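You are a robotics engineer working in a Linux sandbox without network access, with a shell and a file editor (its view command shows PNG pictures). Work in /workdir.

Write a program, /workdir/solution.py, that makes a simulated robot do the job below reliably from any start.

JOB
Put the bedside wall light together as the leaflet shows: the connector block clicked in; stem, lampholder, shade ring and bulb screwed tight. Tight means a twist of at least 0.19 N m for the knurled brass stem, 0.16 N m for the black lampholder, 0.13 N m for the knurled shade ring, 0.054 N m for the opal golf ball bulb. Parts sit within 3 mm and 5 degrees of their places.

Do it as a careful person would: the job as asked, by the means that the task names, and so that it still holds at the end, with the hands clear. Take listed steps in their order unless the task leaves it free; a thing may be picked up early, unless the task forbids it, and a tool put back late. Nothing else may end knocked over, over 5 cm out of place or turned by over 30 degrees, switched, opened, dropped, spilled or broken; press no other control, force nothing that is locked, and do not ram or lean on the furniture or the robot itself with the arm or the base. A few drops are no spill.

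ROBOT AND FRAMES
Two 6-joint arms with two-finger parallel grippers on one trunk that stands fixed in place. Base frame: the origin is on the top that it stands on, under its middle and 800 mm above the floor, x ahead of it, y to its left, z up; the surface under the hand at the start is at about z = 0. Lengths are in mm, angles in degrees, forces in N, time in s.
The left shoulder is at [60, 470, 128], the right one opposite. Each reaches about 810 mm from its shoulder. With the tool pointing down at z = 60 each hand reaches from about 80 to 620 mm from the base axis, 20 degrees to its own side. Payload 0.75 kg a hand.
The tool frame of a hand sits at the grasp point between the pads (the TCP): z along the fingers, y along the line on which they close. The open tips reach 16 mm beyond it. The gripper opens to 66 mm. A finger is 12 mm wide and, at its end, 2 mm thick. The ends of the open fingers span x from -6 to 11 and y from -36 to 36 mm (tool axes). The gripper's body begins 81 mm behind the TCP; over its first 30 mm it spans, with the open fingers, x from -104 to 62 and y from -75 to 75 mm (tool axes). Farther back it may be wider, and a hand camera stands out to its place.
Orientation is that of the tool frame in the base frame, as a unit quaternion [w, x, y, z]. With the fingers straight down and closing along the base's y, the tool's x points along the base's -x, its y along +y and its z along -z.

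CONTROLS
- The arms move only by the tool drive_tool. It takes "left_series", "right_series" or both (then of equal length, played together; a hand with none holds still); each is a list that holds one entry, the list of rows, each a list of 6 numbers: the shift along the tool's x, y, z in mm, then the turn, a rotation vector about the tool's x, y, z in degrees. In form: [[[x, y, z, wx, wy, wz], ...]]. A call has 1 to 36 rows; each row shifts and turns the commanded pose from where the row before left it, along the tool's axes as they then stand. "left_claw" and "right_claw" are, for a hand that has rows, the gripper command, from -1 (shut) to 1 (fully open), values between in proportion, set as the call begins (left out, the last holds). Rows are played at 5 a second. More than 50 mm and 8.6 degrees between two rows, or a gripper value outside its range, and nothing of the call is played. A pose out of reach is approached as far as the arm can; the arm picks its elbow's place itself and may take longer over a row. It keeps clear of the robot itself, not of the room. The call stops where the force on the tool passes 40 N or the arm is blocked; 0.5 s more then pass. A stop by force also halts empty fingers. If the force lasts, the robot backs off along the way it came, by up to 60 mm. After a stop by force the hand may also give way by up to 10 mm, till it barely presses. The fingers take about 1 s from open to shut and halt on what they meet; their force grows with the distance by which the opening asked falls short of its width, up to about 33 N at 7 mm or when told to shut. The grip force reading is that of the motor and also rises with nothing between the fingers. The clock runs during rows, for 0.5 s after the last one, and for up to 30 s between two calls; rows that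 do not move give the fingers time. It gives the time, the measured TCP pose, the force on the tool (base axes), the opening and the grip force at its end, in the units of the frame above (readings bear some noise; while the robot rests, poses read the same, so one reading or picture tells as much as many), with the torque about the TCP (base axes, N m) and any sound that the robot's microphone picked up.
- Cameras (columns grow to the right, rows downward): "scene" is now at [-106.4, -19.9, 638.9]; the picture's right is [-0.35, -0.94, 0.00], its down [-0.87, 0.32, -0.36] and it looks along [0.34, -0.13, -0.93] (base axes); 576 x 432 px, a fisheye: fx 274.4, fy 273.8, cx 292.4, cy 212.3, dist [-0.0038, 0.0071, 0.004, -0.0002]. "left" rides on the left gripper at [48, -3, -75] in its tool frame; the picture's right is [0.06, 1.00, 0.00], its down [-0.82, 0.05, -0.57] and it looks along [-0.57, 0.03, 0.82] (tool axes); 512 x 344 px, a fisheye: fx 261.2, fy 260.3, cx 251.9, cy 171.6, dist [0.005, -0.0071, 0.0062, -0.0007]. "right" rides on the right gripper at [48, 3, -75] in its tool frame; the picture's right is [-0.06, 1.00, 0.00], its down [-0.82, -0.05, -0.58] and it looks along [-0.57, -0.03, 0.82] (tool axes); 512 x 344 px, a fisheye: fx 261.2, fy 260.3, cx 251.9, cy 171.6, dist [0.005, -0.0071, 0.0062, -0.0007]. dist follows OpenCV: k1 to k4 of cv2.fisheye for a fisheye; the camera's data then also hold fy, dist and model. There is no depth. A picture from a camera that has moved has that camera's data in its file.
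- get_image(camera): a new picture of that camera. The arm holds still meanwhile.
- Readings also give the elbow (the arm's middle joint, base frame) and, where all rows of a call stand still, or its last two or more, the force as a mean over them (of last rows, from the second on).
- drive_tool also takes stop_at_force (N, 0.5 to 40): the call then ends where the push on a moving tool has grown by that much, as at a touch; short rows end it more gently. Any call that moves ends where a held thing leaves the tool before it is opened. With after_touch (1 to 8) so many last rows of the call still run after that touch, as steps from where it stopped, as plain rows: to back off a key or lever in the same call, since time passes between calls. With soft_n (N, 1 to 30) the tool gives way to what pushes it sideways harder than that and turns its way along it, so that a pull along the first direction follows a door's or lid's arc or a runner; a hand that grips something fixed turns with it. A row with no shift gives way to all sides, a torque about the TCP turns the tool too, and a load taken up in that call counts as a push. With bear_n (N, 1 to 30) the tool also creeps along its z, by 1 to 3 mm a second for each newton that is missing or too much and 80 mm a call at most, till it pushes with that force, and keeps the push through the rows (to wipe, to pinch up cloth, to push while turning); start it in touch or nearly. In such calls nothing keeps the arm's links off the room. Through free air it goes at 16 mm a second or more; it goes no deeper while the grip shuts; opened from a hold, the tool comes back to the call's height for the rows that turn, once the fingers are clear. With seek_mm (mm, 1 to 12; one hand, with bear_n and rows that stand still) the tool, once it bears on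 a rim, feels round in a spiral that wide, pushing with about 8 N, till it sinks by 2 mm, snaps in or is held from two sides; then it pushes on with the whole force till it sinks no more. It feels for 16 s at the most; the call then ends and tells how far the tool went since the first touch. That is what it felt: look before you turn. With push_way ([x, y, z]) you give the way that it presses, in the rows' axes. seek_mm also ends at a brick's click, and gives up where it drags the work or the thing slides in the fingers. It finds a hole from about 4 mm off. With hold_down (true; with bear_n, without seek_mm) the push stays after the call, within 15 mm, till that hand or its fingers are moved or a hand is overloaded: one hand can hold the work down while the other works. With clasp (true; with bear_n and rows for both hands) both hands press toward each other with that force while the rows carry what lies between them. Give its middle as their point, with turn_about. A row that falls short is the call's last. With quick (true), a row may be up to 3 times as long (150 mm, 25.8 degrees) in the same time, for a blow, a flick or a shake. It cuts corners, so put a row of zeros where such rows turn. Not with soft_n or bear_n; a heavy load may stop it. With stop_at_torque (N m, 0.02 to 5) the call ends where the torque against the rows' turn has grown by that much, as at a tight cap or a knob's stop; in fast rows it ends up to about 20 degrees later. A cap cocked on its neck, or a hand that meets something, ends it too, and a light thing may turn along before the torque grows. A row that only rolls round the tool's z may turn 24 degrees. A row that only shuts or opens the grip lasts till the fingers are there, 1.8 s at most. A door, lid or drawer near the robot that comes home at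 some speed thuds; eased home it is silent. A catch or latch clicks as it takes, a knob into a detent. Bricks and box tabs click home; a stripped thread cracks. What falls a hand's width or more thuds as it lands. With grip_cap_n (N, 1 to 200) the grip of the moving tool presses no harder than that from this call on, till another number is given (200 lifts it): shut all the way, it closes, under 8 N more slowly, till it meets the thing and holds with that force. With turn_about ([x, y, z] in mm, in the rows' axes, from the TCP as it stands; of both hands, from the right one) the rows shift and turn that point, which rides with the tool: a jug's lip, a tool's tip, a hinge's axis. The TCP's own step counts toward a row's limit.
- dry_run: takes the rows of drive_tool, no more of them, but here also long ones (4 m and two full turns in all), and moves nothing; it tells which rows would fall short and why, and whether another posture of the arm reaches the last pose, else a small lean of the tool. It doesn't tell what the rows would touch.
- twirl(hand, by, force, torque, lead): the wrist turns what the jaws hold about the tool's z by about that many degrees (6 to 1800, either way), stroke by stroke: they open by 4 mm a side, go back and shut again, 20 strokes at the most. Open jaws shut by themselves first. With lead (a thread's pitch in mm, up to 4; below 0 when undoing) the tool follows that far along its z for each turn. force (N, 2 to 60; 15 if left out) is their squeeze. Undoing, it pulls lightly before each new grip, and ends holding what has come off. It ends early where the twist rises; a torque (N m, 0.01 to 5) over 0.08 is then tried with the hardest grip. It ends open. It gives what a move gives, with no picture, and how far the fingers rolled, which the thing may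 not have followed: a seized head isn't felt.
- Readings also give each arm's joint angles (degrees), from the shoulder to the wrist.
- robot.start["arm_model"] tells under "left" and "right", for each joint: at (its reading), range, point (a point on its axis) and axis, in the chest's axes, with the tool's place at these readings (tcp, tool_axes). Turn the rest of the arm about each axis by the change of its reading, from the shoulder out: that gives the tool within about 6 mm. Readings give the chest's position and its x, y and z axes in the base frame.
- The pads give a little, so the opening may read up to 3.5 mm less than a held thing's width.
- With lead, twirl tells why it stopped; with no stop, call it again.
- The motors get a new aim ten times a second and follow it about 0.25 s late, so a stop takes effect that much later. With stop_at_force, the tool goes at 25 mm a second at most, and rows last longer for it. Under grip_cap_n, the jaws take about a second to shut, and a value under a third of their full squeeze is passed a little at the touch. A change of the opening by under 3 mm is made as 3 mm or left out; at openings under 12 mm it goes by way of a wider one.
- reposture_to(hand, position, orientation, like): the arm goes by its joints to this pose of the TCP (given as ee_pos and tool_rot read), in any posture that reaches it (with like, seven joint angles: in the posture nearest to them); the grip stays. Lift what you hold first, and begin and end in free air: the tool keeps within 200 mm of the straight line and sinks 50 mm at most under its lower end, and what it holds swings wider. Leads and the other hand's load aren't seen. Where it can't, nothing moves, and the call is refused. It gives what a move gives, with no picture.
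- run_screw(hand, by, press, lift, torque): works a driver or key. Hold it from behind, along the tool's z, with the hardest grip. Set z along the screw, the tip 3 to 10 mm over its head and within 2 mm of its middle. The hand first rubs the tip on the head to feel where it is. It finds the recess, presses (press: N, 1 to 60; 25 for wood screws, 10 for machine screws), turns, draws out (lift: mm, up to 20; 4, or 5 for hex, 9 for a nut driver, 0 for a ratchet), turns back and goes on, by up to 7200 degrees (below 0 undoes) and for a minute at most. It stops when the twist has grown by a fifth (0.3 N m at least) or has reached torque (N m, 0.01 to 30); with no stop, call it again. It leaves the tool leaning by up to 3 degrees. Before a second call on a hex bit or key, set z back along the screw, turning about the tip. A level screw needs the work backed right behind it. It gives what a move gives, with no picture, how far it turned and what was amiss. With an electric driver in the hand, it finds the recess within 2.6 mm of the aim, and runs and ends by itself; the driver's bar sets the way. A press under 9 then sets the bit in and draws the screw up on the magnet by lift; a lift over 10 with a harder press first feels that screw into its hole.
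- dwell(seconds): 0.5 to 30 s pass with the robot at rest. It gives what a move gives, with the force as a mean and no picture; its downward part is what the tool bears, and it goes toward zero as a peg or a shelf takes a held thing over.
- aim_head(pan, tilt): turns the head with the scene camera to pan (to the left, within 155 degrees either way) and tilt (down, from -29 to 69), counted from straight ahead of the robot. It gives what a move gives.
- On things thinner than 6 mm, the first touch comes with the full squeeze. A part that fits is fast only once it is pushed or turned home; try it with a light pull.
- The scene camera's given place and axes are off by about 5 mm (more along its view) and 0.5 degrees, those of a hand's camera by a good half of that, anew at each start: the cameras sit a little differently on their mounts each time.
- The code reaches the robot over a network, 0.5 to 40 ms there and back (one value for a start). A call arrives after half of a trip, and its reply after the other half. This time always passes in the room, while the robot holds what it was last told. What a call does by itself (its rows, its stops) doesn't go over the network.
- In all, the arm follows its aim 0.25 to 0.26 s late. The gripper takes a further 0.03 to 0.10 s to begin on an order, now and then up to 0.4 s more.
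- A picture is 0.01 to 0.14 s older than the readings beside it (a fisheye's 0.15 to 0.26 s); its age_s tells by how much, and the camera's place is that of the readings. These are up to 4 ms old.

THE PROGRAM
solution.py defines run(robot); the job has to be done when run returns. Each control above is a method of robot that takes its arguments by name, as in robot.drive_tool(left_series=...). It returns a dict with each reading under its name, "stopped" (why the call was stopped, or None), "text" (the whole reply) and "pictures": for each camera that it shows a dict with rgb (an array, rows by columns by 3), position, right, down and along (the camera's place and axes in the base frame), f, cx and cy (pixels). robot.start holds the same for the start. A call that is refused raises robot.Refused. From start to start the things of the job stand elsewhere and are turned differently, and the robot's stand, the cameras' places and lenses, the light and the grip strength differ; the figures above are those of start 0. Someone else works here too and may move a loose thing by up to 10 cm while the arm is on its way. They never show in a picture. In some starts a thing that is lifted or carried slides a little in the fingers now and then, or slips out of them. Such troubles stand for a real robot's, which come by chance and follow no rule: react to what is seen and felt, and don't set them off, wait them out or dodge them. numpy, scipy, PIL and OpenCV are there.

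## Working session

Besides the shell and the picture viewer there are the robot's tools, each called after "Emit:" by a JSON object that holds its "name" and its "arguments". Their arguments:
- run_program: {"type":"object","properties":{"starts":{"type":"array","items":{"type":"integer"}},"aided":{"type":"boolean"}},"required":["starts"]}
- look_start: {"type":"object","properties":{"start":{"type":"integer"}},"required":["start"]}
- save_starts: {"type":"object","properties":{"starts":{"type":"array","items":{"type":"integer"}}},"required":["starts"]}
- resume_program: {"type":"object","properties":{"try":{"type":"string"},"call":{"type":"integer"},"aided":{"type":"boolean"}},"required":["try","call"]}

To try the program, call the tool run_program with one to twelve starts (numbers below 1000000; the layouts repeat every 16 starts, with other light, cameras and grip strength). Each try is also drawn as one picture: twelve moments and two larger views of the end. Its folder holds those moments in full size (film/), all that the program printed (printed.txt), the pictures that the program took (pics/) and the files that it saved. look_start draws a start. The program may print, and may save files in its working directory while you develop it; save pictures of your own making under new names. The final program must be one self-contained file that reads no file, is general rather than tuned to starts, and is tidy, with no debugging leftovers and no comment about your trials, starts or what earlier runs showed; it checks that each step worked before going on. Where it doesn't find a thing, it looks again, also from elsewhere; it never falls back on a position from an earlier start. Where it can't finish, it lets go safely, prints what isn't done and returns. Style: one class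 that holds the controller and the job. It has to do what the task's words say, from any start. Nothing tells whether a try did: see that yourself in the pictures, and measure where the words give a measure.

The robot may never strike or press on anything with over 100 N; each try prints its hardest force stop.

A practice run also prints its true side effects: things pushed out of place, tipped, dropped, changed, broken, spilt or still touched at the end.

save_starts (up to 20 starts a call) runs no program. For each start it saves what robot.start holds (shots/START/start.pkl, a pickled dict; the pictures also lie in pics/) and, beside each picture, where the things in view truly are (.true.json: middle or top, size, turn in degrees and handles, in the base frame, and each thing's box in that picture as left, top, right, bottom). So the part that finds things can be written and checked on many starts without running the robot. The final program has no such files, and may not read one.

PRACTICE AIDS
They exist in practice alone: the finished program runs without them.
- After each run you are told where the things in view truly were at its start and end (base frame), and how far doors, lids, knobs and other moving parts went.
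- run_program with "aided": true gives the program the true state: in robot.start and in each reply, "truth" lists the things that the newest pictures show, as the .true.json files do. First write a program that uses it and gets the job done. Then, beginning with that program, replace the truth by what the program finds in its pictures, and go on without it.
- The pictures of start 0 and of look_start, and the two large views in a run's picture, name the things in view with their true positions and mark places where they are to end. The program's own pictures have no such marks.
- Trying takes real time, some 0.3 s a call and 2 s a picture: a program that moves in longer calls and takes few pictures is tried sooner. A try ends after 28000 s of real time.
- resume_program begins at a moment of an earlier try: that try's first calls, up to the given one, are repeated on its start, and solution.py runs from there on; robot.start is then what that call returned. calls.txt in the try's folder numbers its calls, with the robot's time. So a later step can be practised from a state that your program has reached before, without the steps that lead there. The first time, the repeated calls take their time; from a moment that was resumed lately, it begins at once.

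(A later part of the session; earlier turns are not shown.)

```bash
cd /workdir; cat src/f_sight.py src/g_search.py src/m_motion.py
```

```text
# ------------------------------------------------------------ hand cameras

SCATTER = np.array([.25, .25, .25, .07, .07, .07])


def hide_fingers(picture, mount, opening, border=7):
    points = finger_points(opening, np.arange(16, -90, -6.), 2, 4)
    hidden = np.zeros_like(picture.hidden)
    for finger in np.rint(project(picture, apply(inv(mount), points))).astype(np.int32):
        for a, b in zip(finger, finger[1:]):
            cv2.fillConvexPoly(hidden, cv2.convexHull(np.vstack([a, b])), 1)
    picture.hidden |= cv2.dilate(hidden, cv2.getStructuringElement(cv2.MORPH_ELLIPSE, (2 * border + 1,) * 2))


def hide_balls(picture, balls):
    centres = apply(inv(picture.pose), balls[:, :3])
    radii = picture.focal[0] * (1.3 * balls[:, 3] + 12) / np.linalg.norm(centres, axis=1)
    for (u, v), radius in zip(project(picture, centres), radii):
        cv2.circle(picture.hidden, (int(u), int(v)), int(radius), 1, -1)


def sight_lamp(arm, picture, solids, others):
    """Tells where a hand's picture was taken from, and learns the arm's faults from it."""
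    camera, slopes = camera_slopes(arm, picture.q)
    middle = apply(inv(camera), (0, 0, PLATE_TOP))
    lever = np.hstack([np.eye(3), np.radians(np.cross(np.eye(3), middle)).T]) @ slopes
    root = np.linalg.cholesky(4 * slopes @ arm.doubt @ slopes.T + np.diag(5.4 * SCATTER) ** 2)

    def unsure():
        return np.sqrt(np.linalg.eigvalsh(lever @ arm.doubt @ lever.T)[-1])

    def sight(x):
        view = inv(camera @ twist(root @ x))
        return picture, solids, lambda x: inv(camera @ twist(root @ x)), [(body, view @ T) for body, T in others]

    picture.pose, starts, reaches = camera, [np.zeros(6)], (3, 2, 2)
    edges = visible_edges(picture, solids, inv(camera), sight(starts[0])[3])
    if len(edges) < 35 or np.linalg.norm(middle) > 330:
        return
    if unsure() * picture.focal[0] / np.linalg.norm(middle) > 1.8:
        trials, reaches = np.random.default_rng(0).normal(size=(2500, 6)) * .6, (6, 4, 3, 2, 2)
        trials[len(trials) // 2] = 0
        scores = edge_scores(picture, edges, np.array([inv(camera @ twist(root @ x)) for x in trials]), 2.5)
        starts = trials[np.argsort(-scores)[:3]]
    fit = max((fit_edges([sight(x)], np.ones(6), reaches, x) for x in starts), key=lambda f: f.support)
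    if fit.share > .5 and fit.support > 25 and fit.x @ fit.x < 9:
        weight = np.linalg.inv(root).T @ fit.evidence @ np.linalg.inv(root)
        seen = camera @ twist(root @ fit.x)
        arm.sightings.append(Record(q=picture.q, camera=seen, weight=blurred(weight, SCATTER)))
        calibrate(arm)
        arm.sighted = arm.sighted or unsure() < .55
        camera = true_tool(arm, picture.q) @ true_mount(arm)
        miss = np.linalg.solve(np.diag(SCATTER ** -2) + weight, weight @ untwist(inv(camera) @ seen))
        picture.pose = camera @ twist(miss)


# --------------------------------------------------------------- searching

TABLE_TONES = np.array([.42, .15, .12])


def on_board(x, y, margin=0.):
    return (np.abs(x) < 140 - margin) & (np.abs(y) < 360 - margin)


def floor_pixels(picture, centre, half, spacing, height):
    """The pixels of a grid on a level plane; half counts its steps to each side of the centre."""
    x, y = np.mgrid[-half[0]:half[0] + 1, -half[1]:half[1] + 1] * spacing
    return project(picture, apply(inv(picture.pose), np.dstack([x + centre[0], y + centre[1], 0 * x + height])))


def cast(points, eye, centre, half, spacing, height):
    """The shape that a body covers on that grid, as seen from the eye."""
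    points, half = points[points[:, 2] < eye[2] - 20], np.array(half)
    at = eye[:2] + (points[:, :2] - eye[:2]) * (eye[2] - height) / (eye[2] - points[:, 2:])
    at = np.rint((at - centre) / spacing).astype(int) + half
    shape = np.zeros(2 * half + 1, np.uint8)
    shape[tuple(at[np.all((at >= 0) & (at <= 2 * half), 1)].T)] = 1
    return cv2.morphologyEx(shape, cv2.MORPH_CLOSE, np.ones((3, 3), np.uint8))


def mat_tones(picture):
    """The tones of the mat, the least red thing on the board; where it is out of sight, the table tells them."""
    x, y = np.mgrid[-200:141:8, -560:381:8].reshape(2, -1)
    mat, table = on_board(x, y, 8) & ((np.abs(x) > 60) | (np.abs(y) > 95)), ~on_board(x, y, -20)
    pixels = project(picture, apply(inv(picture.pose), np.c_[x, y, MAT_TOP * mat]))
    tones, seen = sample(picture.tones, pixels), shown(picture, pixels)
    if np.sum(mat & seen) < 150 and np.any(table & seen):
        return np.median(tones[table & seen], 0) - TABLE_TONES
    tones = tones[mat & seen if np.any(mat & seen) else mat]
    return np.median(tones[np.abs(tones[:, 1] - np.sort(tones[:, 1])[len(tones) // 4]) < .03], 0)


def tint_of(picture, colour):
    """How much each pixel looks like the colour, from -1 to 1; zero where the robot hides it."""
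    limits = np.array(colour.limits, np.float32)
    sums = (picture.tones - np.float32(mat_tones(picture))) @ limits[:, :3].T + limits[:, 3]
    return np.clip(sums.min(-1), -1, 1) * (picture.hidden == 0)


def tint_view(picture, part, tint, known, *grid):
    """The tint on a level grid, but for what the known points cover."""
    pixels = floor_pixels(picture, *grid)
    view = sample(tint, pixels) * shown(picture, pixels)
    if part.colour is RUDDY:
        view = cv2.morphologyEx(view, cv2.MORPH_CLOSE, np.ones((int(8 / grid[2]) | 1,) * 2, np.uint8))
    covered = cv2.dilate(cast(known, picture.pose[:3, 3], *grid), None, iterations=round(2.5 / grid[2]))
    return np.where(covered > 0, np.minimum(view, 0), view)


def patches(picture, part, tint, known, centre, half):
    """The middles and half widths of the patches of the part's colour that are about large enough."""
    spacing, height = 2.5, 24
    half = (np.array(half) / spacing).astype(int)
    view = np.uint8(tint_view(picture, part, tint, known, centre, half, spacing, height) > 0)
    stats = cv2.connectedComponentsWithStats(cv2.morphologyEx(view, cv2.MORPH_OPEN, np.ones((3, 3), np.uint8)))[2][1:]
    return [(np.r_[centre + spacing * (box[1::-1] + box[3:1:-1] / 2 - half), height], spacing * box[2:4].max() / 2)
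            for box in stats if .2 < box[4] * (spacing / part.radius) ** 2 < 20 and box[2:4].max() * spacing < 260]


def slopes_of(image):
    return np.dstack(np.gradient(cv2.GaussianBlur(image, (0, 0), 1.2)))


def poses_on(picture, part, tint, known, centre, ground, reach):
    """The poses near the centre, best first, in which the part fills a patch of its colour to its outline."""
    spacing, height, eye = np.clip(part.radius / 20, 1.2, 3), ground + 12, picture.pose[:3, 3]
    half, steps = int((1.6 * part.radius + 6) / spacing), int(reach / spacing)
    grid = centre, [half + steps] * 2, spacing, height
    view, pixels = np.maximum(tint_view(picture, part, tint, known, *grid), -.4), floor_pixels(picture, *grid)
    slopes = slopes_of(sample(picture.tones, pixels) @ np.float32(part.colour.look[:3]))
    slopes *= (shown(picture, pixels) / (np.linalg.norm(slopes, axis=-1) + .015))[..., None]
    found = []
    for rest in part.rests + part.odd:
        yaws = range(0, 360, 15) if any(rest) else range(0, 180, 6)
        for yaw in [0] if part.round and rest[1] % 180 == 0 else yaws:
            T = resting(part, rest, yaw, *centre, ground)
            body = np.float32(cast(apply(T, part.skin), eye, centre, [half] * 2, spacing, height))
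            rim, outline = cv2.dilate(body, None, iterations=int(5 / spacing) + 1) - body, slopes_of(body)
            fills = (cv2.matchTemplate(view, body / (body.sum() + 1), cv2.TM_CCORR)
                     - cv2.matchTemplate(np.maximum(view, 0), rim / (rim.sum() + 1), cv2.TM_CCORR))
            outline /= np.linalg.norm(outline, axis=-1).sum() + 1
            scores = .35 * fills + .65 * cv2.matchTemplate(slopes, outline, cv2.TM_CCORR)
            at = np.array(np.unravel_index(np.argmax(scores), scores.shape))
            found.append(Record(score=scores.max(), rest=rest, yaw=yaw, pose=shift(*(at - steps) * spacing) @ T))
    return sorted(found, key=lambda f: -f.score)


def fit_part(part, pictures, T, spread, others, reaches=(5, 3, 2, 2), pivot=None):
    """Fits a part's pose, which is near T, to pictures; others are the bodies that may hide it."""
    pivot = apply(T, part.middle) if pivot is None else pivot

    def sight(i, picture):
        view, slip = inv(picture.pose), slice(6 + 3 * i, 9 + 3 * i)
        return (picture, part.solids, lambda x: view @ shift(*x[slip]) @ nudged(T, pivot, x),
                [(solids, view @ place) for solids, place in others])

    slips = [.4] * 3 * len(pictures) if len(pictures) > 1 else []
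    fit = fit_edges([sight(*numbered) for numbered in enumerate(pictures)], np.r_[spread, slips], reaches)
    fit.pose = nudged(T, pivot, fit.x)
    return fit


def fit_held(part, pictures, grip, others):
    """Fits a held part's pose in the tool's frame: near where it was, or else where it has slid to."""
    if part.watched:
        pivot, fit = PINCH, fit_part(part, pictures, grip, (1.5, 1, 1.5, 3, 4, 2), others, (8, 5, 3, 2, 2), PINCH)
    else:
        pivot, fit = None, fit_part(part, pictures, grip, (.8, .3, .15, .4, 1, .5), others, (3, 2, 2))
    if fit.share < .8:
        spread = (3, 1, 3, 3, 6, 2) if part.watched else (3, .5, 3, 1, 6, 1)
        slid = max((fit_part(part, pictures, nudged(grip, PINCH, x), spread, others, (7, 5, 3, 2, 2), pivot)
                    for x in SLIDES), key=lambda f: f.support)
        if slid.share > fit.share + .15 and slid.support > fit.support + 4:
            return slid
    return fit


def search(picture, part, known, others, grounds, near=None):
    """The places where the picture seems to show the part, best first: anywhere, or near a point.

    known holds points of other things of its colour, others are the bodies that may hide
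    it, and grounds(x, y) is the height of what it would lie on.
    """
    tint, eye, found = tint_of(picture, part.colour), picture.pose[:3, 3], []
    if near is None:
        places = patches(picture, part, tint, known, (-10, -90), (185, 470))
    else:
        places = patches(picture, part, tint, known, near[:2], [part.radius + 110] * 2)
        places = [(near, part.radius)] + [place for place in places if np.linalg.norm(place[0] - near) > 25]
    for point, extent in places:
        for ground in (COVER_TOP, PLATE_TOP, MAT_TOP, 0):
            middle = (eye + (point - eye) * (eye[2] - ground - 12) / (eye[2] - point[2]))[:2]
            if grounds(*middle) >= ground:
                break
        close = np.linalg.norm(eye - point) < 400
        guesses, fits = poses_on(picture, part, tint, known, middle, ground, 14 + max(0, extent - part.radius / 2)), []
        for guess in guesses:
            taken = [f.guess for f in fits if f.guess.rest == guess.rest]
            if guess.score > max(.2, guesses[0].score - .2) and len(taken) < 3 \
                    and all(abs(wrap(guess.yaw - other.yaw, 360 if part.round else 180)) > 40 for other in taken):
                spread = LOOSELY if close else (4, 4, 1, 2, 2, 10)
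                fit = fit_part(part, [picture], guess.pose, spread, others, (6, 4, 3, 2) if close else (2, 1.5))
                fit.guess, fit.score = guess, (fit.share + guess.score) / 2
                fit.score -= (guess.rest in part.odd) * (.04 if close else .25)
                fits.append(fit)
        found += sorted(fits, key=lambda f: -f.score)[:1]
    return sorted(found, key=lambda f: -f.score)


def find_pattress(picture):
    """The likeliest pose of the bench in the base's frame, by the redness of oak, mat and table."""
    picture.pose, centre, spacing = picture.given, (330, 0), 4
    view = sample(picture.tones[..., 1], floor_pixels(picture, centre, (85, 130), spacing, 28))
    view = np.clip(view - np.median(view), -.3, .3)
    x, y = np.mgrid[-30:31, -42:43] * spacing
    found = []
    for yaw in range(-45, 46, 3):
        u, v, _ = np.abs(np.dstack([x, y, 0 * x]) @ rot((0, 0, yaw))).transpose(2, 0, 1)
        shape = .37 * ((u < 45) & (v < 80)) - .22 * ((u < 23) & (v < 55))
        scores = cv2.matchTemplate(view, np.float32(shape), cv2.TM_CCOEFF_NORMED)
        at = np.array(np.unravel_index(np.argmax(scores), scores.shape))
        found.append((scores.max(), yaw, *(centre + spacing * (at - (55, 88)))))
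    _, yaw, x, y = max(found)
    T = shift(x, y) @ turn(z=yaw)
    fit = fit_edges([(picture, BENCH[:3], lambda x: inv(picture.pose) @ T @ twist(x), ())],
                    (8, 8, .5, .1, .1, 3), (6, 4, 3, 2, 2))
    return T @ shift(*fit.x[:2]) @ turn(z=fit.x[5]) if fit.share > .5 else None


def clip_contrast(picture, side):
    """How clearly two clips show on one half of the plate, as a list that is empty where they are hidden."""
    total = 0.
    for y in CLIPS:
        pixels = floor_pixels(picture, (0, side * y), (10, 8), .5, PLATE_TOP + 1)
        if not shown(picture, pixels).all():
            return []
        across = sample(picture.tones[..., 0], pixels).mean(0)
        total += np.ptp(across - np.linspace(across[0], across[-1], len(across)))
    return [total]


def demand(condition, trouble):
    """Breaks off the present step unless the condition holds."""
    if not condition:
        raise RuntimeError(trouble)


class Fitter:
    """Puts the wall light together."""

    def __init__(self, robot):
        self.robot = robot
        self.arms = [make_arm(robot.start, hand) for hand in ('left', 'right')]
        self.parts = make_parts()
        self.block, self.cover, _, _, _, self.shade, _, _ = self.parts
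        self.scenery, self.landmarks, self.sounds = [], BENCH, []
        self.note(robot.start)

    # -------------------------------------------------------------- motion

    def note(self, reply):
        self.reply = reply
        self.sounds.append(str(reply.get('heard', '')))
        for arm in self.arms:
            arm.q = read_joints(arm, reply)
            arm.opening, arm.force = reply[arm.hand + '_opening'], np.array(reply[arm.hand + '_wrist_force'])
            arm.twist = -np.dot(reply[arm.hand + '_moment'], read_pose(reply, arm.hand)[:3, 2])

    def send(self, arm, commands, opening=None, **options):
        """Plays commands for the joints as rows for the tool; tells whether all were played."""
        arm.parked = False
        for first in range(0, len(commands), 36):
            aims = [forward(arm, q)[0] for q in [arm.command] + commands[first:first + 36]]
            call = {arm.hand + '_series': [[untwist(inv(a) @ b).round(5).tolist() for a, b in zip(aims, aims[1:])]]}
            if opening is not None:
                call[arm.hand + '_claw'] = float(np.clip(opening / 33 - 1, -1, 1))
            self.note(self.robot.drive_tool(**call, **options))
            if self.reply['stopped']:
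                arm.command = arm.q.copy()
                return False
            arm.command = commands[first:first + 36][-1]
        return True

    def follow(self, arm, path, speed=1., still=1, free=True, **options):
        """Leads the joints along a path of angles, commanding each ahead by its lag."""
        ways, here, commands = play_of(arm, arm.q, arm.command), arm.q, []
        for q in paced(arm, [arm.q] + list(path), speed):
            ways = np.clip(ways + (q - here) / .04, -1, 1)
            last, ahead, here = (commands or [arm.command])[-1], q - lag(arm, q, ways), q
            commands += paced(arm, [last, ahead], 1.55, ease=False)
        done = self.send(arm, commands + commands[-1:] * still, **options)
        if done and free:
            ways = np.where(np.abs(ways) == 1, ways, play_of(arm, arm.q, arm.command))
            arm.command = arm.command + .7 * (arm.q - lag(arm, arm.q, ways) - arm.command)
        return done

    def tool(self, arm):
        return true_tool(arm, arm.q)

    def other(self, arm):
        return self.arms[arm is self.arms[0]]

    def bodies(self, but=None):
        return [(part.solids, part.pose) for part in self.parts if part.pose is not None and part is not but]

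    def obstacles(self, arm, but=None):
        return self.scenery + self.bodies(but) + [(MAST, true_base(arm, arm.faults))]

    def bulk(self, arm):
        return [cluster(arm_balls(arm, arm.q, hand_balls(arm.opening)[::3]))], np.eye(4)

    def clearance(self, arm, path, bodies, hand):
        return gap(np.vstack([arm_balls(arm, q, hand) for q in path]), bodies)

    def route(self, arm, goal):
        """A free path to the goal: the straight one, or else a higher one, or one with the arm drawn in."""
        hand, bodies = hand_balls(arm.opening), self.obstacles(arm, arm.held) + [self.bulk(self.other(arm))]
        if arm.held:
            hand = np.vstack([hand, move_balls(arm.grip, arm.held.balls)])
        ends = [arm.q, goal]
        wanted = min(12, self.clearance(arm, ends, bodies, hand) - 1.5)

        def raised(q, height):
            lifted = motor_angles(arm, shift(z=height) @ true_tool(arm, q)) if height else q
            return lifted if slack(arm, lifted) > -5 and abs(lifted - q).max() < 90 else q - (0, height / 8, 0, 0, 0, 0)

        def level(height):
            return [raised(q, max(0, height - true_tool(arm, q)[2, 3])) for q in ends]

        def folded(q, share):
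            return q + share * (arm.home - q) * (0, 1, 1, 1, 1, 0)

        vias = [level(height) for height in (0, 90, 120, 160, 200, 250, 290)]
        vias += [[a, folded(a, share), folded(b, share), b] for share in (.3, .6, 1) for a, b in vias[::2]]
        found = []
        for via in vias:
            found.append((self.clearance(arm, paced(arm, [arm.q] + via + [goal], .6, ease=False), bodies, hand), via))
            if found[-1][0] > wanted:
                break
        room, via = max(found, key=lambda f: f[0])
        demand(room > min(wanted, 4) - 2, 'the arm has no free way')
        return via + [goal]

    def travel(self, arm, goal):
        if not self.other(arm).held:
            self.park(self.other(arm))
        demand(self.follow(arm, self.route(arm, goal), .8 if arm.held else 1.3), 'the arm was stopped on its way')

    def park(self, arm):
        if not arm.parked:
            demand(self.follow(arm, self.route(arm, arm.home), 1.4), 'the arm was stopped on its way back')
            arm.parked = True

    def slide(self, arm, goal, speed=.3, **options):
        """Moves the tool straight to a pose."""
        path = line(arm, self.tool(arm), goal)
        demand(slack(arm, path[-1]) > -4 and np.abs(np.diff([arm.q] + path, axis=0)).max() < 30, 'out of reach')
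        return self.follow(arm, path, speed, **options)

    def settle(self, arm, goal, within=.7, tries=6, point=(0, 0, 0)):
        """Corrects the tool's pose till a point that rides with it is where the goal has it."""
        for _ in range(tries):
            miss = apply(self.tool(arm), point) - apply(goal, point)
            if np.linalg.norm(miss * (1, 1, .5)) < within and angle_between(self.tool(arm)[:3, 0], goal[:3, 0]) < 1.5:
                break
            demand(self.slide(arm, goal, .4), 'the hand met something')

    def roll(self, arm, angle, pace, **options):
        """Rolls the hand clockwise, or back, to an angle of the wrist, by so many degrees a row."""
        goal = np.r_[arm.command[:5], arm.sense * angle]
        rows = int(abs(goal[5] - arm.command[5]) / pace) + 1
        return self.send(arm, list(np.linspace(arm.command, goal, rows + 1)[1:]), **options)

    def spread(self, arm, opening):
        self.send(arm, [arm.command] * 4, opening, grip_cap_n=200)

    def shut(self, arm, squeeze):
        self.send(arm, [arm.command] * (8 if squeeze >= 8 else 14), 0, grip_cap_n=squeeze)
```

```bash
cd /workdir; cat src/n_look.py src/o_handle.py; cat dev/devbase.py b.sh dev/l.sh dev/x_tight.py
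```

```text
    # -------------------------------------------------------------- seeing

    def aim_head(self, pan, tilt):
        self.note(self.robot.aim_head(pan=pan, tilt=tilt))
        self.note(self.robot.dwell(seconds=.5))

    def overview(self):
        """A picture from the head, with the arms out of its way."""
        for arm in self.arms:
            self.park(arm)
        picture = develop(self.robot.get_image(camera='scene')['pictures']['scene'])
        picture.pose = self.arms[0].base @ picture.given
        for arm in self.arms:
            hide_balls(picture, arm_balls(arm, arm.q, hand_balls(66)))
        if self.scenery:
            view = inv(picture.pose)
            others = [(solids, view @ T) for solids, T in self.bodies()]
            fit = fit_edges([(picture, BENCH[:3], lambda x: view @ twist(x), others)], (6, 6, 6, .5, .5, 1), (4, 3, 2, 2))
            picture.pose = inv(twist(fit.x)) @ picture.pose
        return picture

    def snap(self, arm):
        """A picture from a hand, with the place that it was taken from."""
        picture = develop(self.robot.get_image(camera=arm.hand)['pictures'][arm.hand])
        picture.q = backward(arm, picture.given @ inv(arm.mount))
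        hide_fingers(picture, true_mount(arm), arm.opening)
        if arm.held:
            arm.held.pose = true_tool(arm, picture.q) @ arm.grip
        sight_lamp(arm, picture, self.landmarks, self.bodies() + [(FIXTURES, np.eye(4))])
        return picture

    def viewpoint(self, arm, point, distance, yaws=range(-180, 180, 30), tilts=(0, 15, 30, 45), unlike=None,
                  across=False, slope=None):
        """The handiest free posture in which the hand's camera sees the point past the fingers, or None.

        unlike is the place of an earlier view that this one is to differ from; across asks
        for a low view across the pattress, in which the lamp stands out against the mat; slope
        is the wanted angle between the view and the vertical.
        """
        toward = heading(apply(arm.base, arm.shoulder) - point)
        hand, bodies, choices = hand_balls(66), self.obstacles(arm), []
        bodies += [self.bulk(other) for other in self.arms if other.held]
        for yaw, tilt, lean in product(yaws, tilts, toward + np.array((0, -30, 30) if across else (0,))):
            T = turn(z=lean) @ turn(y=tilt) @ turn(z=yaw - lean) @ pose(R=DOWN)
            T[:3, 3] = point - apply(T @ arm.mount, distance * unit((0, -.35, 1)))
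            q, eye = motor_angles(arm, T), apply(T, arm.mount[:3, 3])
            if slack(arm, q) > 3:
                alike = 0 if unlike is None else max(0, 45 - angle_between(eye - point, unlike - point))
                awkward = tilt / 12 + abs(q[5] - arm.q[5]) / 70 + abs(q[3]) / 40
                sideways = min(.8, abs(eye[0] - point[0]) / (eye[2] - point[2])) if across else 0
                steep = 0 if slope is None else abs(angle_between(eye - point, UP) - slope)
                choices.append((awkward + alike / 4 + steep / 3 - 10 * sideways, len(choices), q, eye))
        screens = [body for body in bodies if gap(np.r_[point, 0][None], [body]) > 18 and hasattr(body[0][0], 'edges')]
        for _, _, q, eye in sorted(choices):
            if self.clearance(arm, [q], bodies, hand) > 15 \
                    and in_sight(point[None] - eye, [(solids, shift(*-eye) @ T) for solids, T in screens])[0]:
                return q
        return None

    def look_at(self, point, distance, arm=None, **options):
        """A picture of a point from the given arm, or else from the nearest one that can take it."""
        nearest = sorted(self.arms, key=lambda a: np.linalg.norm(apply(a.base, a.shoulder) - point) + 120 * a.parked)
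        for scale, arm in product((1, 1.25, 1.6), [arm] if arm else nearest):
            q = self.viewpoint(arm, np.array(point, float), scale * distance, **options)
            if q is not None:
                self.travel(arm, q)
                return self.snap(arm)
        return None

    def find_bench(self):
        """Draws the arms in, and finds the pattress on its board with the head's camera."""
        for arm in self.arms:
            demand(self.follow(arm, [np.r_[arm.q[0], arm.home[1:5], arm.q[5]]], 1.3, opening=66), 'an arm is blocked')
        for pan, tilt in ((0, 60), (-25, 55), (25, 55), (0, 45)):
            self.aim_head(pan, tilt)
            bench = find_pattress(self.overview())
            if bench is not None:
                break
        demand(bench is not None, 'the pattress is nowhere to be seen')
        for arm in self.arms:
            arm.base = inv(bench)
        self.scenery = KEEP_OUT + [(BENCH + FIXTURES, np.eye(4))]

    def learn_arms(self):
        """Looks at the pattress from several sides, which tells how each arm differs from its readings."""
        clips = {-1: [0], 1: [0]}
        for arm in self.arms[::-1]:
            views = [(0, (15, 30, 45)), (-70, (0, 10, 20, 35)), (70, (30, 40)), (140, (10, 25, 40)), (30, (45, 35)),
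                     (90, (0, 10, 20, 35)), (-30, (40, 50)), (-110, (20, 35)), (110, (45, 55)), (50, (15, 25))]
            for yaw, tilts in views:
                picture = self.look_at((0, 0, PLATE_TOP), 190, arm, yaws=[-arm.side * yaw], tilts=tilts)
                for side in clips if picture and len(arm.sightings) > 1 else ():
                    clips[side] += clip_contrast(picture, side)
                if len(arm.sightings) >= 6:
                    break
            demand(len(arm.sightings) >= 4, f'the {arm.hand} hand can not make out the pattress')
        self.block.seat[1, 3] *= max(clips, key=lambda side: np.mean(clips[side]))
        self.landmarks = BENCH[1:]

    def track_lamp(self, arm):
        """Makes sure that the arm has seen the lamp since it was last touched."""
        for count, yaws in enumerate((range(-180, 180, 30), (60, 90, 120), (-60, -90, -120), (-30, 0, 30))):
            if not arm.sighted and self.shade.fitted and count % 2 == 0:
                self.look_at((0, 0, 140), 140, arm, yaws=yaws, slope=25)
            if not arm.sighted:
                self.look_at((0, 55 * arm.side, 32), 170, arm, yaws=yaws, tilts=(15, 30, 45, 60))
            if arm.sighted:
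                return
            loosen(arm, 2.5)
        raise RuntimeError('the pattress can not be made out')

    def touched(self):
        for arm in self.arms:
            if arm.sightings:
                loosen(arm, 1.5)

    def ground(self, x, y):
        """The height of what a thing at x, y would lie on."""
        if self.cover.fitted and abs(x) < 28 and abs(y) < 60:
            return COVER_TOP
        return PLATE_TOP if abs(x) < 42 and abs(y) < 77 else MAT_TOP * on_board(x, y)

    def search(self, picture, part, near=None, settled=None):
        """Where a picture seems to show a part; settled are the parts whose poses are to be trusted."""
        settled = [p for p in (self.parts if settled is None else settled) if p is not part and p.pose is not None]
        known = [NIPPLE.skin(1.5)] + [apply(p.pose, p.skin) for p in settled if p.colour is part.colour]
        others = [(p.solids, p.pose) for p in settled] + [([PATTRESS], np.eye(4))]
        return search(picture, part, np.vstack(known), others, self.ground, near)

    def survey(self):
        """Looks where the loose parts lie; one that doesn't show keeps the place where it was last seen."""
        picture, settled = self.overview(), [part for part in self.parts if part.fitted]
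        for large in (True, False):
            loose = [part for part in self.parts if not part.fitted and (part.radius > 50) == large]
            finds = [(fit, part) for part in loose for fit in self.search(picture, part, settled=settled)]
            for part in loose:
                part.leads = []
            for fit, part in sorted(finds, key=lambda find: -find[0].score):
                middle = apply(fit.pose, part.middle)
                if fit.score > .35 and all(np.linalg.norm(middle - apply(p.pose, p.middle)) > 22 for p in settled):
                    part.leads.append(middle)
                    if len(part.leads) == 1 and fit.score > .56:
                        part.pose = fit.pose
                        settled.append(part)

    def fit_part(self, part, pictures, T, spread, reaches=(5, 3, 2, 2)):
        return fit_part(part, pictures, T, spread, self.bodies(part) + [([PATTRESS], np.eye(4))], reaches)

    def locate(self, part, near):
        """Looks for a part near a point from two sides, and measures its pose; tells whether it is there."""
        distance, pictures = 125 + part.radius, []
        for _ in range(4):
            picture = self.look_at(near, distance, unlike=pictures[-1].pose[:3, 3] if pictures else None)
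            finds = self.search(picture, part, near) if picture else []
            guesses = [fit.pose for fit in finds[:2] if fit.score > .45]
            if part.pose is not None and picture and np.linalg.norm(apply(part.pose, part.middle) - near) < 20:
                guesses += [fit.pose for fit in [self.fit_part(part, [picture], part.pose, LOOSELY)] if fit.share > .5]
            if not guesses:
                return False
            pictures, near = pictures[-1:] + [picture], apply(guesses[0], part.middle)
            fit = max((self.fit_part(part, pictures, T, LOOSELY) for T in guesses), key=lambda f: f.share)
            part.pose, near = fit.pose, apply(fit.pose, part.middle) if fit.share > .55 else near
            if len(pictures) == 2 and fit.share > .55:
                part.pose = self.steadied(part, fit.pose)
                self.measure_neighbours(part, pictures)
                return True
        return False

    def steadied(self, part, T):
        """A measured pose, made exact where the part stands on the board."""
        if tilt_of(T) < 4 and abs(T[2, 3] - MAT_TOP) < 2.5 and on_board(*T[:2, 3], 8):
            middle = apply(T, part.middle)
            return pose((*middle[:2], (T[2, 3] + MAT_TOP) / 2), swing(T[:3, 2], UP) @ T[:3, :3])
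        return squared(part, T)

    def measure_neighbours(self, part, pictures):
        for other in self.parts:
            if other is not part and not other.fitted and other.pose is not None \
                    and np.linalg.norm(other.pose[:3, 3] - part.pose[:3, 3]) < part.radius + other.radius + 50:
                fit = self.fit_part(other, pictures, other.pose, (4, 4, 2, 3, 3, 8), (6, 4, 3, 2))
                if fit.share > .55 and fit.support > 25:
                    other.pose = fit.pose

    def find(self, part):
        """Finds a part: where it was left, else where the head sees it, else by going over the bench."""
        if part.leads is None and self.locate(part, apply(part.pose, part.middle)):
            return
        self.survey()
        places = part.leads[:3] + ([] if part.pose is None else [apply(part.pose, part.middle)])
        for i, near in enumerate(places):
            if all(np.linalg.norm(near - earlier) > 40 for earlier in places[:i]) and self.locate(part, near):
                return
        part.pose = None
        for y, x in product((-470, -320, -160, 0, 160, 310), (70, -90)):
            picture = self.look_at((x, y, 20), 250)
            for fit in self.search(picture, part)[:2] if picture else ():
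                if fit.score > .5 and self.locate(part, apply(fit.pose, part.middle)):
                    return
        raise RuntimeError('it is nowhere to be seen')

    def look_on(self, arm):
        """A picture of what one hand holds from the other hand, which stays where it is if it is out already."""
        part, other = arm.held, self.other(arm)
        picture = self.snap(other) if not other.parked else \
            self.look_at(part.pose[:3, 3], 125 + part.radius, other, tilts=(20, 35, 50, 65), slope=part.watched)
        demand(picture, 'the other hand can not watch it')
        hide_fingers(picture, inv(self.tool(arm)) @ picture.pose, arm.opening, 4)
        return picture

    def measure_held(self, arm, watched=False):
        """Finds how the held part sits in the fingers; the shade, which they show edge-on, only when watched."""
        part, fit = arm.held, None
        part.pose = self.tool(arm) @ arm.grip
        pictures = ([] if part is self.shade else [self.snap(arm)]) + ([self.look_on(arm)] if watched else [])
        if pictures:
            view = inv(self.tool(arm))
            fit = fit_held(part, [altered(picture, pose=view @ picture.pose) for picture in pictures], arm.grip,
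                           [(solids, view @ T) for solids, T in self.bodies(part)])
            demand(fit.share > .25 or fit.count < 12, 'it has slid in the fingers')
            part.pose, arm.grip = inv(view) @ fit.pose, fit.pose
        return fit

    # ------------------------------------------------------------ planning

    def best_spin(self, move, part, T, rise):
        """How awkward it is at best to have the hand on the part at T, and the part's pose spun to suit."""
        arm, choices, best = move.arm, [], (np.inf, None)
        for spin in part.spins:
            tool, path = T @ spin @ move.hold.tool, []
            steps = (tool, tool @ shift(z=-BACK), shift(z=rise) @ tool, tool @ shift(z=-BACK / 2))
            askew = abs(abs(tool[2, 1]) - move.hold.slant)
            for step in steps if tool[2, 2] < .1 and askew < .6 else ():
                q = motor_angles(arm, step)
                if slack(arm, q) < 1 or abs(q[3]) > 100 or abs(q[5]) > 165 or path and np.abs(q - path[0]).max() > 40:
                    break
                path.append(q)
            if len(path) == len(steps):
                cramped = max(0, 15 - min(slack(arm, q) for q in path))
                cost = cramped / 4 + abs(path[0][3]) / 45 + abs(path[0][5]) / 120 + 6 * askew
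                choices.append((cost, len(choices), path, T @ spin))
        hand, bodies = hand_balls(move.opening), self.obstacles(arm, part)
        tips = np.r_[np.linalg.norm(hand[:, :3], axis=1) < move.opening / 2 + 18, np.zeros(10, bool)]
        for cost, _, path, spun in sorted(choices):
            if cost < best[0]:
                balls = np.array([arm_balls(arm, q, hand) for q in path])
                near, far = gap(np.vstack(balls[:, tips]), bodies, 8), gap(np.vstack(balls[:, ~tips]), bodies, 20)
                if near > 1 and far > 3:
                    best = min(best, (cost + (8 - near) / 4 + (20 - far) / 6, spun), key=lambda b: b[0])
        return best

    def moves(self, holds, gape=GAPE):
        return [Record(arm=arm, hold=hold, opening=min(hold.width + gape, 66), cost=hold.cost, poses=[])
                for arm, hold in product(self.arms, holds)]

    def narrow(self, moves, part, T, rise=LIFT):
        """Those of the moves, best first, whose hold also serves with the part at T."""
        kept = []
        for move in moves:
            cost, spun = self.best_spin(move, part, T, rise)
            if spun is not None:
                kept.append(altered(move, cost=move.cost + cost, poses=move.poses + [spun]))
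< truncated lines 263-294 >
...        move = min(found, key=lambda move: move.cost)
                    return altered(move, start=move.poses[0], end=move.poses[1], final=False)
        raise RuntimeError('no hand can take it from where it lies')

    # ------------------------------------------------------------ handling

    def holding(self, arm):
        return -4 < arm.opening - arm.width < 2 and arm.opening > .8

    def check_hold(self, arm, moved=True):
        if not self.holding(arm):
            arm.held = None
            raise RuntimeError('it slipped out of the fingers')
        demand(moved, 'the hand met something')

    def confirm(self, arm, part, start):
        """Checks from close by that the part still lies at start, and gives that pose more exactly."""
        fit = self.fit_part(part, [self.snap(arm)], start, (3, 3, .2, .7, .7, 4), (6, 4, 3, 2))
        moved = np.linalg.norm(fit.x[:3])
        demand((fit.share > .4 or fit.count < 15) and moved < 6 and abs(fit.x[5]) < 8, 'it has been moved')
        part.pose = fit.pose
        return fit.pose, moved

    def pick(self, part, move):
        """Takes the part, lifts it, and measures how it sits in the fingers."""
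        arm, hold, start = move.arm, move.hold, move.start
        self.travel(arm, motor_angles(arm, start @ hold.tool @ shift(z=-BACK)))
        start, _ = self.confirm(arm, part, start)
        above = shift(z=-min(BACK, np.ptp(apply(inv(hold.tool), part.skin)[:, 2]), 24))
        for _ in range(4):
            self.settle(arm, start @ hold.tool @ above, 1.2)
            start, moved = self.confirm(arm, part, start)
            if moved < 1.5:
                break
        demand(moved < 1.5, 'it does not lie still')
        tool = start @ hold.tool
        if move.opening < 63:
            self.spread(arm, move.opening)
        demand(self.slide(arm, shift(z=.7) @ tool, .15), 'the fingers met something')
        demand(np.linalg.norm(self.tool(arm)[:3, 3] - tool[:3, 3]) < 3.5, 'the fingers met something')
        self.settle(arm, tool, .9, 4)
        self.shut(arm, part.squeeze)
        arm.width = hold.width
        demand(self.holding(arm), 'the fingers missed it')
        arm.held, arm.grip = part, inv(self.tool(arm)) @ start
        arm.grip = shift(y=-apply(arm.grip, inv(start)[:3] @ np.r_[tool[:3, 3], 1])[1]) @ arm.grip
        rise = max(LIFT, part.seat[2, 3] + part.entry + HOVER - start[2, 3]) if self.on_lamp(part) else LIFT
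        self.check_hold(arm, self.slide(arm, shift(z=rise) @ self.tool(arm), .25))
        self.measure_held(arm)

    def carry(self, arm, T):
        """Brings the held part near a pose, and measures it there."""
        goal = motor_angles(arm, T @ inv(arm.grip))
        demand(slack(arm, goal) > -2, 'it sits badly in the fingers')
        self.park(self.other(arm))
        self.check_hold(arm, self.follow(arm, self.route(arm, goal), .8))
        self.measure_held(arm)

    def hover(self, arm, T, within=.8):
        """Brings the held part's foot exactly to a pose."""
        self.settle(arm, T @ inv(arm.grip), within, 5, arm.grip[:3, 3])
        self.check_hold(arm)

    def lower(self, arm, T):
        """Lowers the held part toward a pose, and gives the pose that it gets to."""
        self.check_hold(arm, self.slide(arm, T @ inv(arm.grip), .1, free=False, still=2))
        arm.held.pose = self.tool(arm) @ arm.grip
        return arm.held.pose

    def release(self, arm, gape=GAPE):
        """Stops pressing, and opens the fingers."""
        self.follow(arm, [arm.q], free=False)
        self.spread(arm, min(arm.width + gape, 66))
        arm.held = None

    def withdraw(self, arm):
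        """Draws the empty hand back along its fingers, or else upward."""
        for goal in (self.tool(arm) @ shift(z=-BACK), shift(z=BACK) @ self.tool(arm)):
            if slack(arm, motor_angles(arm, goal)) > -4:
                self.slide(arm, goal)
                break
        self.spread(arm, 66)

    def put_down(self, arm, T):
        part = arm.held
        self.carry(arm, shift(z=LIFT) @ T)
        self.hover(arm, shift(z=6) @ T, 1.5)
        self.lower(arm, shift(z=-1.5) @ T)
        self.release(arm)
        self.withdraw(arm)
        part.pose, part.leads = pose(np.r_[part.pose[:2, 3], T[2, 3]], T[:3, :3]), None


import pickle, time, traceback, base64, zlib, sys
np.set_printoptions(precision=1, suppress=True, linewidth=250, floatmode='fixed')
CHECKPOINT = None
class Spy:
    def __init__(s, robot):
        s.r = robot; s.start = robot.start; s.Refused = robot.Refused; s.calls = []; s.truth = {}; s.fresh = set(); s.see(robot.start); s.base = 0; s.dev = None
    def see(s, r):
        t = r.get('truth') or []
        t = t['things'] if isinstance(t, dict) else t
        if t and r.get('pictures'): s.fresh = {x['name'] for x in t}
        for x in t: s.truth[x['name']] = x
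    def __getattr__(s, name):
        def call(**k):
            try: r = getattr(s.r, name)(**k)
            except s.Refused as e:
                s.dev.say('REFUSED', name, e); s.calls.append((name, k, {'refused': str(e)})); raise
            s.see(r)
            if name == 'get_image': s.last = r['pictures'][k['camera']]
            s.calls.append((name, k, {a: b for a, b in r.items() if a not in ('pictures', 'truth')}))
            if r.get('stopped') or r.get('heard'): s.dev.say('!!', r.get('stopped'), '|', r.get('heard'))
            return r
        return call
    def true(s, word):
        return ([v for k, v in s.truth.items() if k.endswith(word)] + [None])[0]
WORD = {'brass cover': 'cover', 'lampholder': 'black lampholder', 'shade ring': 'ring', 'shade': 'dish shade'}
def brief(v):
    if isinstance(v, np.ndarray) and v.shape == (4, 4): return '<%s t%.1f h%.0f>' % (v[:3, 3], tilt_of(v), heading(v[:3, 2] if 10 < tilt_of(v) < 170 else v[:3, 0]))
    if isinstance(v, Record):
        if hasattr(v, 'side'): return v.hand
        if hasattr(v, 'name'): return v.name
        if hasattr(v, 'share'): return 'fit(%.2f of %d x%s%s)' % (v.share, v.count, v.x[:6], ' score %.2f' % v.score if hasattr(v, 'score') else '')
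        if hasattr(v, 'final'): return 'move(%s tilt %d w %d final %s %s -> %s)' % (v.arm.hand, v.hold.tilt, v.hold.width, v.final, brief(v.start), brief(v.end))
        return 'rec'
    if isinstance(v, (float, np.floating)): return '%.1f' % v
    if isinstance(v, (tuple, list)): return '(' + ','.join(brief(x) for x in v[:4]) + ')'
    return str(v)[:80]
LOGGED = 'find_bench learn_arms track_lamp survey locate find measure_held watch choose_move confirm pick carry hover lower release withdraw put_down insert press click_in stroke tighten regrip reach_thread screw install inspect recover fit park shut'.split()
LOGGED += [n for n in 'finish examine'.split() if hasattr(Fitter, n)]
class Dev(Fitter):
    def __init__(s, robot):
        s.spy = Spy(robot); s.spy.dev = s; s.pics = []; s.out = open('log.txt', 'w'); s.depth = 0; s.marks = {}; s.t0 = time.process_time()
        if CHECKPOINT:
            c = pickle.loads(zlib.decompress(base64.b64decode(CHECKPOINT))); now = robot.start; s.spy.start = c['start']; Fitter.__init__(s, s.spy); s.spy.base = c['n']; s.spy.truth = dict(c['truth'], **s.spy.truth)
            for a, d in zip(s.arms, c['arms']): vars(a).update(d); a.held = a.held and [p for p in s.parts if p.name == a.held][0]
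            for p, d in zip(s.parts, c['parts']): vars(p).update(d)
            s.parts[0].seat[1, 3] = c['clip']; s.scenery = KEEP_OUT + [(BENCH + FIXTURES, np.eye(4))]; s.landmarks = ([BENCH[1:]] + [p.landmarks for p in s.parts if p.fitted])[-1]; [vars(p).update(pose=p.seat) for p in s.parts if p.fitted and p.thread]; s.note(now); s.resumed = True
        else: Fitter.__init__(s, s.spy); s.resumed = False
        for name in LOGGED:
            if hasattr(s, name): setattr(s, name, s.wrap(name, getattr(s, name)))
    def n(s): return s.spy.base + len(s.spy.calls)
    fails = 5
    def recover(s, move):
        s.fails -= 1; Fitter.recover(s, move)
        if s.fails <= 0: s.mark('stop'); raise RuntimeError('dev: too many setbacks')
    def say(s, *a): print('%4d %4.0f' % (s.n(), s.reply['time']), ' ' * s.depth + ' '.join(str(x) for x in a), file=s.out, flush=True)
    def mark(s, tag):
        start = dict(s.spy.start); start['pictures'] = {k: dict(v, rgb=v['rgb'][:8, :8]) for k, v in start['pictures'].items()}
        s.marks[s.n()] = dict(tag=tag, n=s.n(), start=start, truth=dict(s.spy.truth), clip=s.parts[0].seat[1, 3],
                              arms=[dict(vars(a), held=a.held and a.held.name) for a in s.arms], parts=[{k: getattr(p, k) for k in ('pose', 'leads', 'fitted', 'secured')} for p in s.parts])
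        s.marks[s.n()] = pickle.loads(pickle.dumps(s.marks[s.n()])); s.say('== MARK', tag)
    def wrap(s, name, f):
        def g(*a, **k):
            if name == 'park' and a[0].parked: return f(*a, **k)
            if name in ('find', 'inspect'): s.mark(name + ' ' + a[0].name)
            big = name in ('find_bench learn_arms locate find pick put_down insert click_in screw install inspect recover fit reach_thread track_lamp'.split())
            if big: s.say('>', name, *[brief(x) for x in a])
            s.depth += 1; t = time.process_time()
            try: r = f(*a, **k)
            except RuntimeError as e:
                s.depth -= 1
                if not hasattr(e, 'told'): e.told = 1; s.say('XX', name, e, *[s.state(x) for x in a if hasattr(x, 'side')])
                raise
            s.depth -= 1; extra = [s.state(x) for x in a if hasattr(x, 'side')] if name not in ('park', 'track_lamp') else []
            if name in ('locate', 'inspect', 'confirm', 'regrip'): extra += [s.versus(x) for x in a if hasattr(x, 'name')]
            if name in ('measure_held', 'watch'): extra = [s.versus(a[0].held), 'grip', brief(a[0].grip)]
            if name == 'survey': extra = ['\n' + ' ' * 14 + s.versus(p) + ' leads %d' % len(p.leads or ()) for p in s.parts if not p.fitted]
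            if name == 'learn_arms': extra = ['\n   %s %d %s' % (x.hand, len(x.sightings), x.faults) for x in s.arms] + ['clip', s.parts[0].seat[1, 3]]
            if name == 'find_bench': extra = [brief(inv(s.arms[0].base))]
            t = time.process_time() - t
            s.say('<' if big else '-', name, '' if r is None else brief(r), *extra, 'cpu %.0f' % t if t > 3 else ''); return r
        return g
    def bench(s):
        t = s.spy.true('pattress')
        return t and shift(*t['centre'][:2]) @ turn(z=wrap(t['yaw'] + 90, 180))
    def true(s, part):
        t = s.spy.true(WORD.get(part.name, part.name))
        return t and s.bench() is not None and (apply(inv(s.bench()), t['centre']), t['yaw'], t['tilt'], t['name'] in s.spy.fresh)
    def versus(s, part):
        t = s.true(part)
        if part.pose is None: return '%s: unknown; true %s' % (part.name, t and t[0])
        m = apply(part.pose, part.middle); text = '%s: mine %s t%.1f' % (part.name, m, tilt_of(part.pose))
        return text + (' ERR%s %s t%d y%d' % ('' if t[3] else '(stale)', m - t[0], t[2], t[1]) if t else '')
    def state(s, arm):
        T = s.tool(arm); extra = ''
        if arm.held: H = T @ arm.grip; extra = ' foot %s t%.1f' % (H[:3, 3], tilt_of(H))
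        return '[%s %s t%.0f r%.0f%s o%.1f F%s tw%.2f]' % (arm.hand[0], T[:3, 3], 180 - tilt_of(T), arm.sense * arm.q[5], extra, arm.opening, arm.force, arm.twist)
    def keep(s, p, arm):
        s.pics.append(Record(png=cv2.imencode('.png', s.spy.last['rgb'])[1], data={k: v for k, v in s.spy.last.items() if k != 'rgb'}, n=s.n(), hand=arm.hand if arm else 'scene', pose=p.pose,
                             hidden=cv2.imencode('.png', p.hidden)[1], poses={x.name: x.pose for x in s.parts}, truth=dict(s.spy.truth), fresh=set(s.spy.fresh), fitted=[x.name for x in s.parts if x.fitted],
                             **(dict(q=p.q, opening=arm.opening, mount=true_mount(arm), held=arm.held and arm.held.name, grip=arm.grip, sighted=arm.sighted, sightings=len(arm.sightings)) if arm else {})))
    def snap(s, arm):
        k = len(arm.sightings); p = Fitter.snap(s, arm); s.keep(p, arm)
        s.say('. snap', arm.hand, p.pose[:3, 3], 'SIGHT' if len(arm.sightings) > k else '', 'sd', np.round(np.sqrt(np.diag(arm.doubt)[12:14]), 1), arm.faults[12:14], arm.sighted); return p
    def fit_part(s, part, pictures, T, spread, *a):
        f = Fitter.fit_part(s, part, pictures, T, spread, *a)
        if spread[0] <= 2: s.say('  fit', part.name, brief(T), '->', brief(f.pose), '%.2f of %d' % (f.share, f.count))
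        return f
    def roll(s, arm, angle, pace, **k):
        r = Fitter.roll(s, arm, angle, pace, **k)
        if pace < 5: s.say('  roll to %.1f at %.1f tw %.2f' % (angle, arm.sense * arm.q[5], arm.twist))
        return r
    def send(s, arm, *a, **k):
        r = Fitter.send(s, arm, *a, **k)
        if sys._getframe(1).f_code.co_name == 'press': s.say('  push', s.state(arm))
        return r
    def overview(s):
        p = Fitter.overview(s); s.keep(p, None); return p
    def save(s): pickle.dump(dict(pics=s.pics, calls=s.spy.calls, marks=s.marks, base=s.spy.base), open('log.pkl', 'wb'))
    def find_bench(s):
        if not s.resumed: Fitter.find_bench(s)
    def learn_arms(s):
        if not s.resumed: Fitter.learn_arms(s)
    def survey(s):
        if s.resumed and not s.spy.calls and not s.marks: return
        Fitter.survey(s)
    def fit(s, part):
        if part.fitted: return
        if s.parts.index(part) >= s.upto: s.mark('stop'); raise RuntimeError('dev stop')
        Fitter.fit(s, part); s.save()
    upto = 99
def run(robot):
    d = Dev(robot)
    try: main(d)
    except Exception: d.say(traceback.format_exc()); print(traceback.format_exc()[-600:])
    d.say('cpu', time.process_time() - d.t0); d.save()
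def main(d): d.work()
#!/bin/bash
# b.sh exp.py -> builds solution.py with the dev helpers and an experiment
cd /workdir; cat src/[a-y]_*.py dev/devbase.py "$@" > solution.py; python3 -m py_compile solution.py
#!/bin/bash
# l.sh RUN FROM TO : log lines between call numbers, without the noise
awk -v a=${2:-0} -v b=${3:-99999} '$1+0>=a && $1+0<=b && $1 ~ /^[0-9]+$/' /workdir/runs/$1*/log.txt | grep -v -E "${X:-snap|- park|track_lamp|> (pick|install|find|locate|insert)|< (find|pick|install|insert|put_down|screw|fit)|- (withdraw|survey|release)}" | sed -E 's/ +/ /g; s/\[ /[/g' | cut -c1-${W:-190}

def probe(d, part, twists):
    arm = d.reach_thread(part)
    for t in twists:
        d.regrip(arm, part); d.say('PROBE before', t, d.true(part))
        ok = d.tighten(arm, part, t); d.say('PROBE', t, ok, 'roll', arm.sense * arm.q[5])
    d.regrip(arm, part); d.say('PROBE after', d.true(part))
    d.release(arm, 12); d.withdraw(arm); d.touched()
def main(d):
    ring, bulb = d.parts[6:]
    d.fit(ring); probe(d, ring, (.1, .13, .16, .19, .23, .28))
    d.fit(bulb); probe(d, bulb, (.04, .055, .07, .085, .1, .13, .17, .22))
Dev.fails = 3
```

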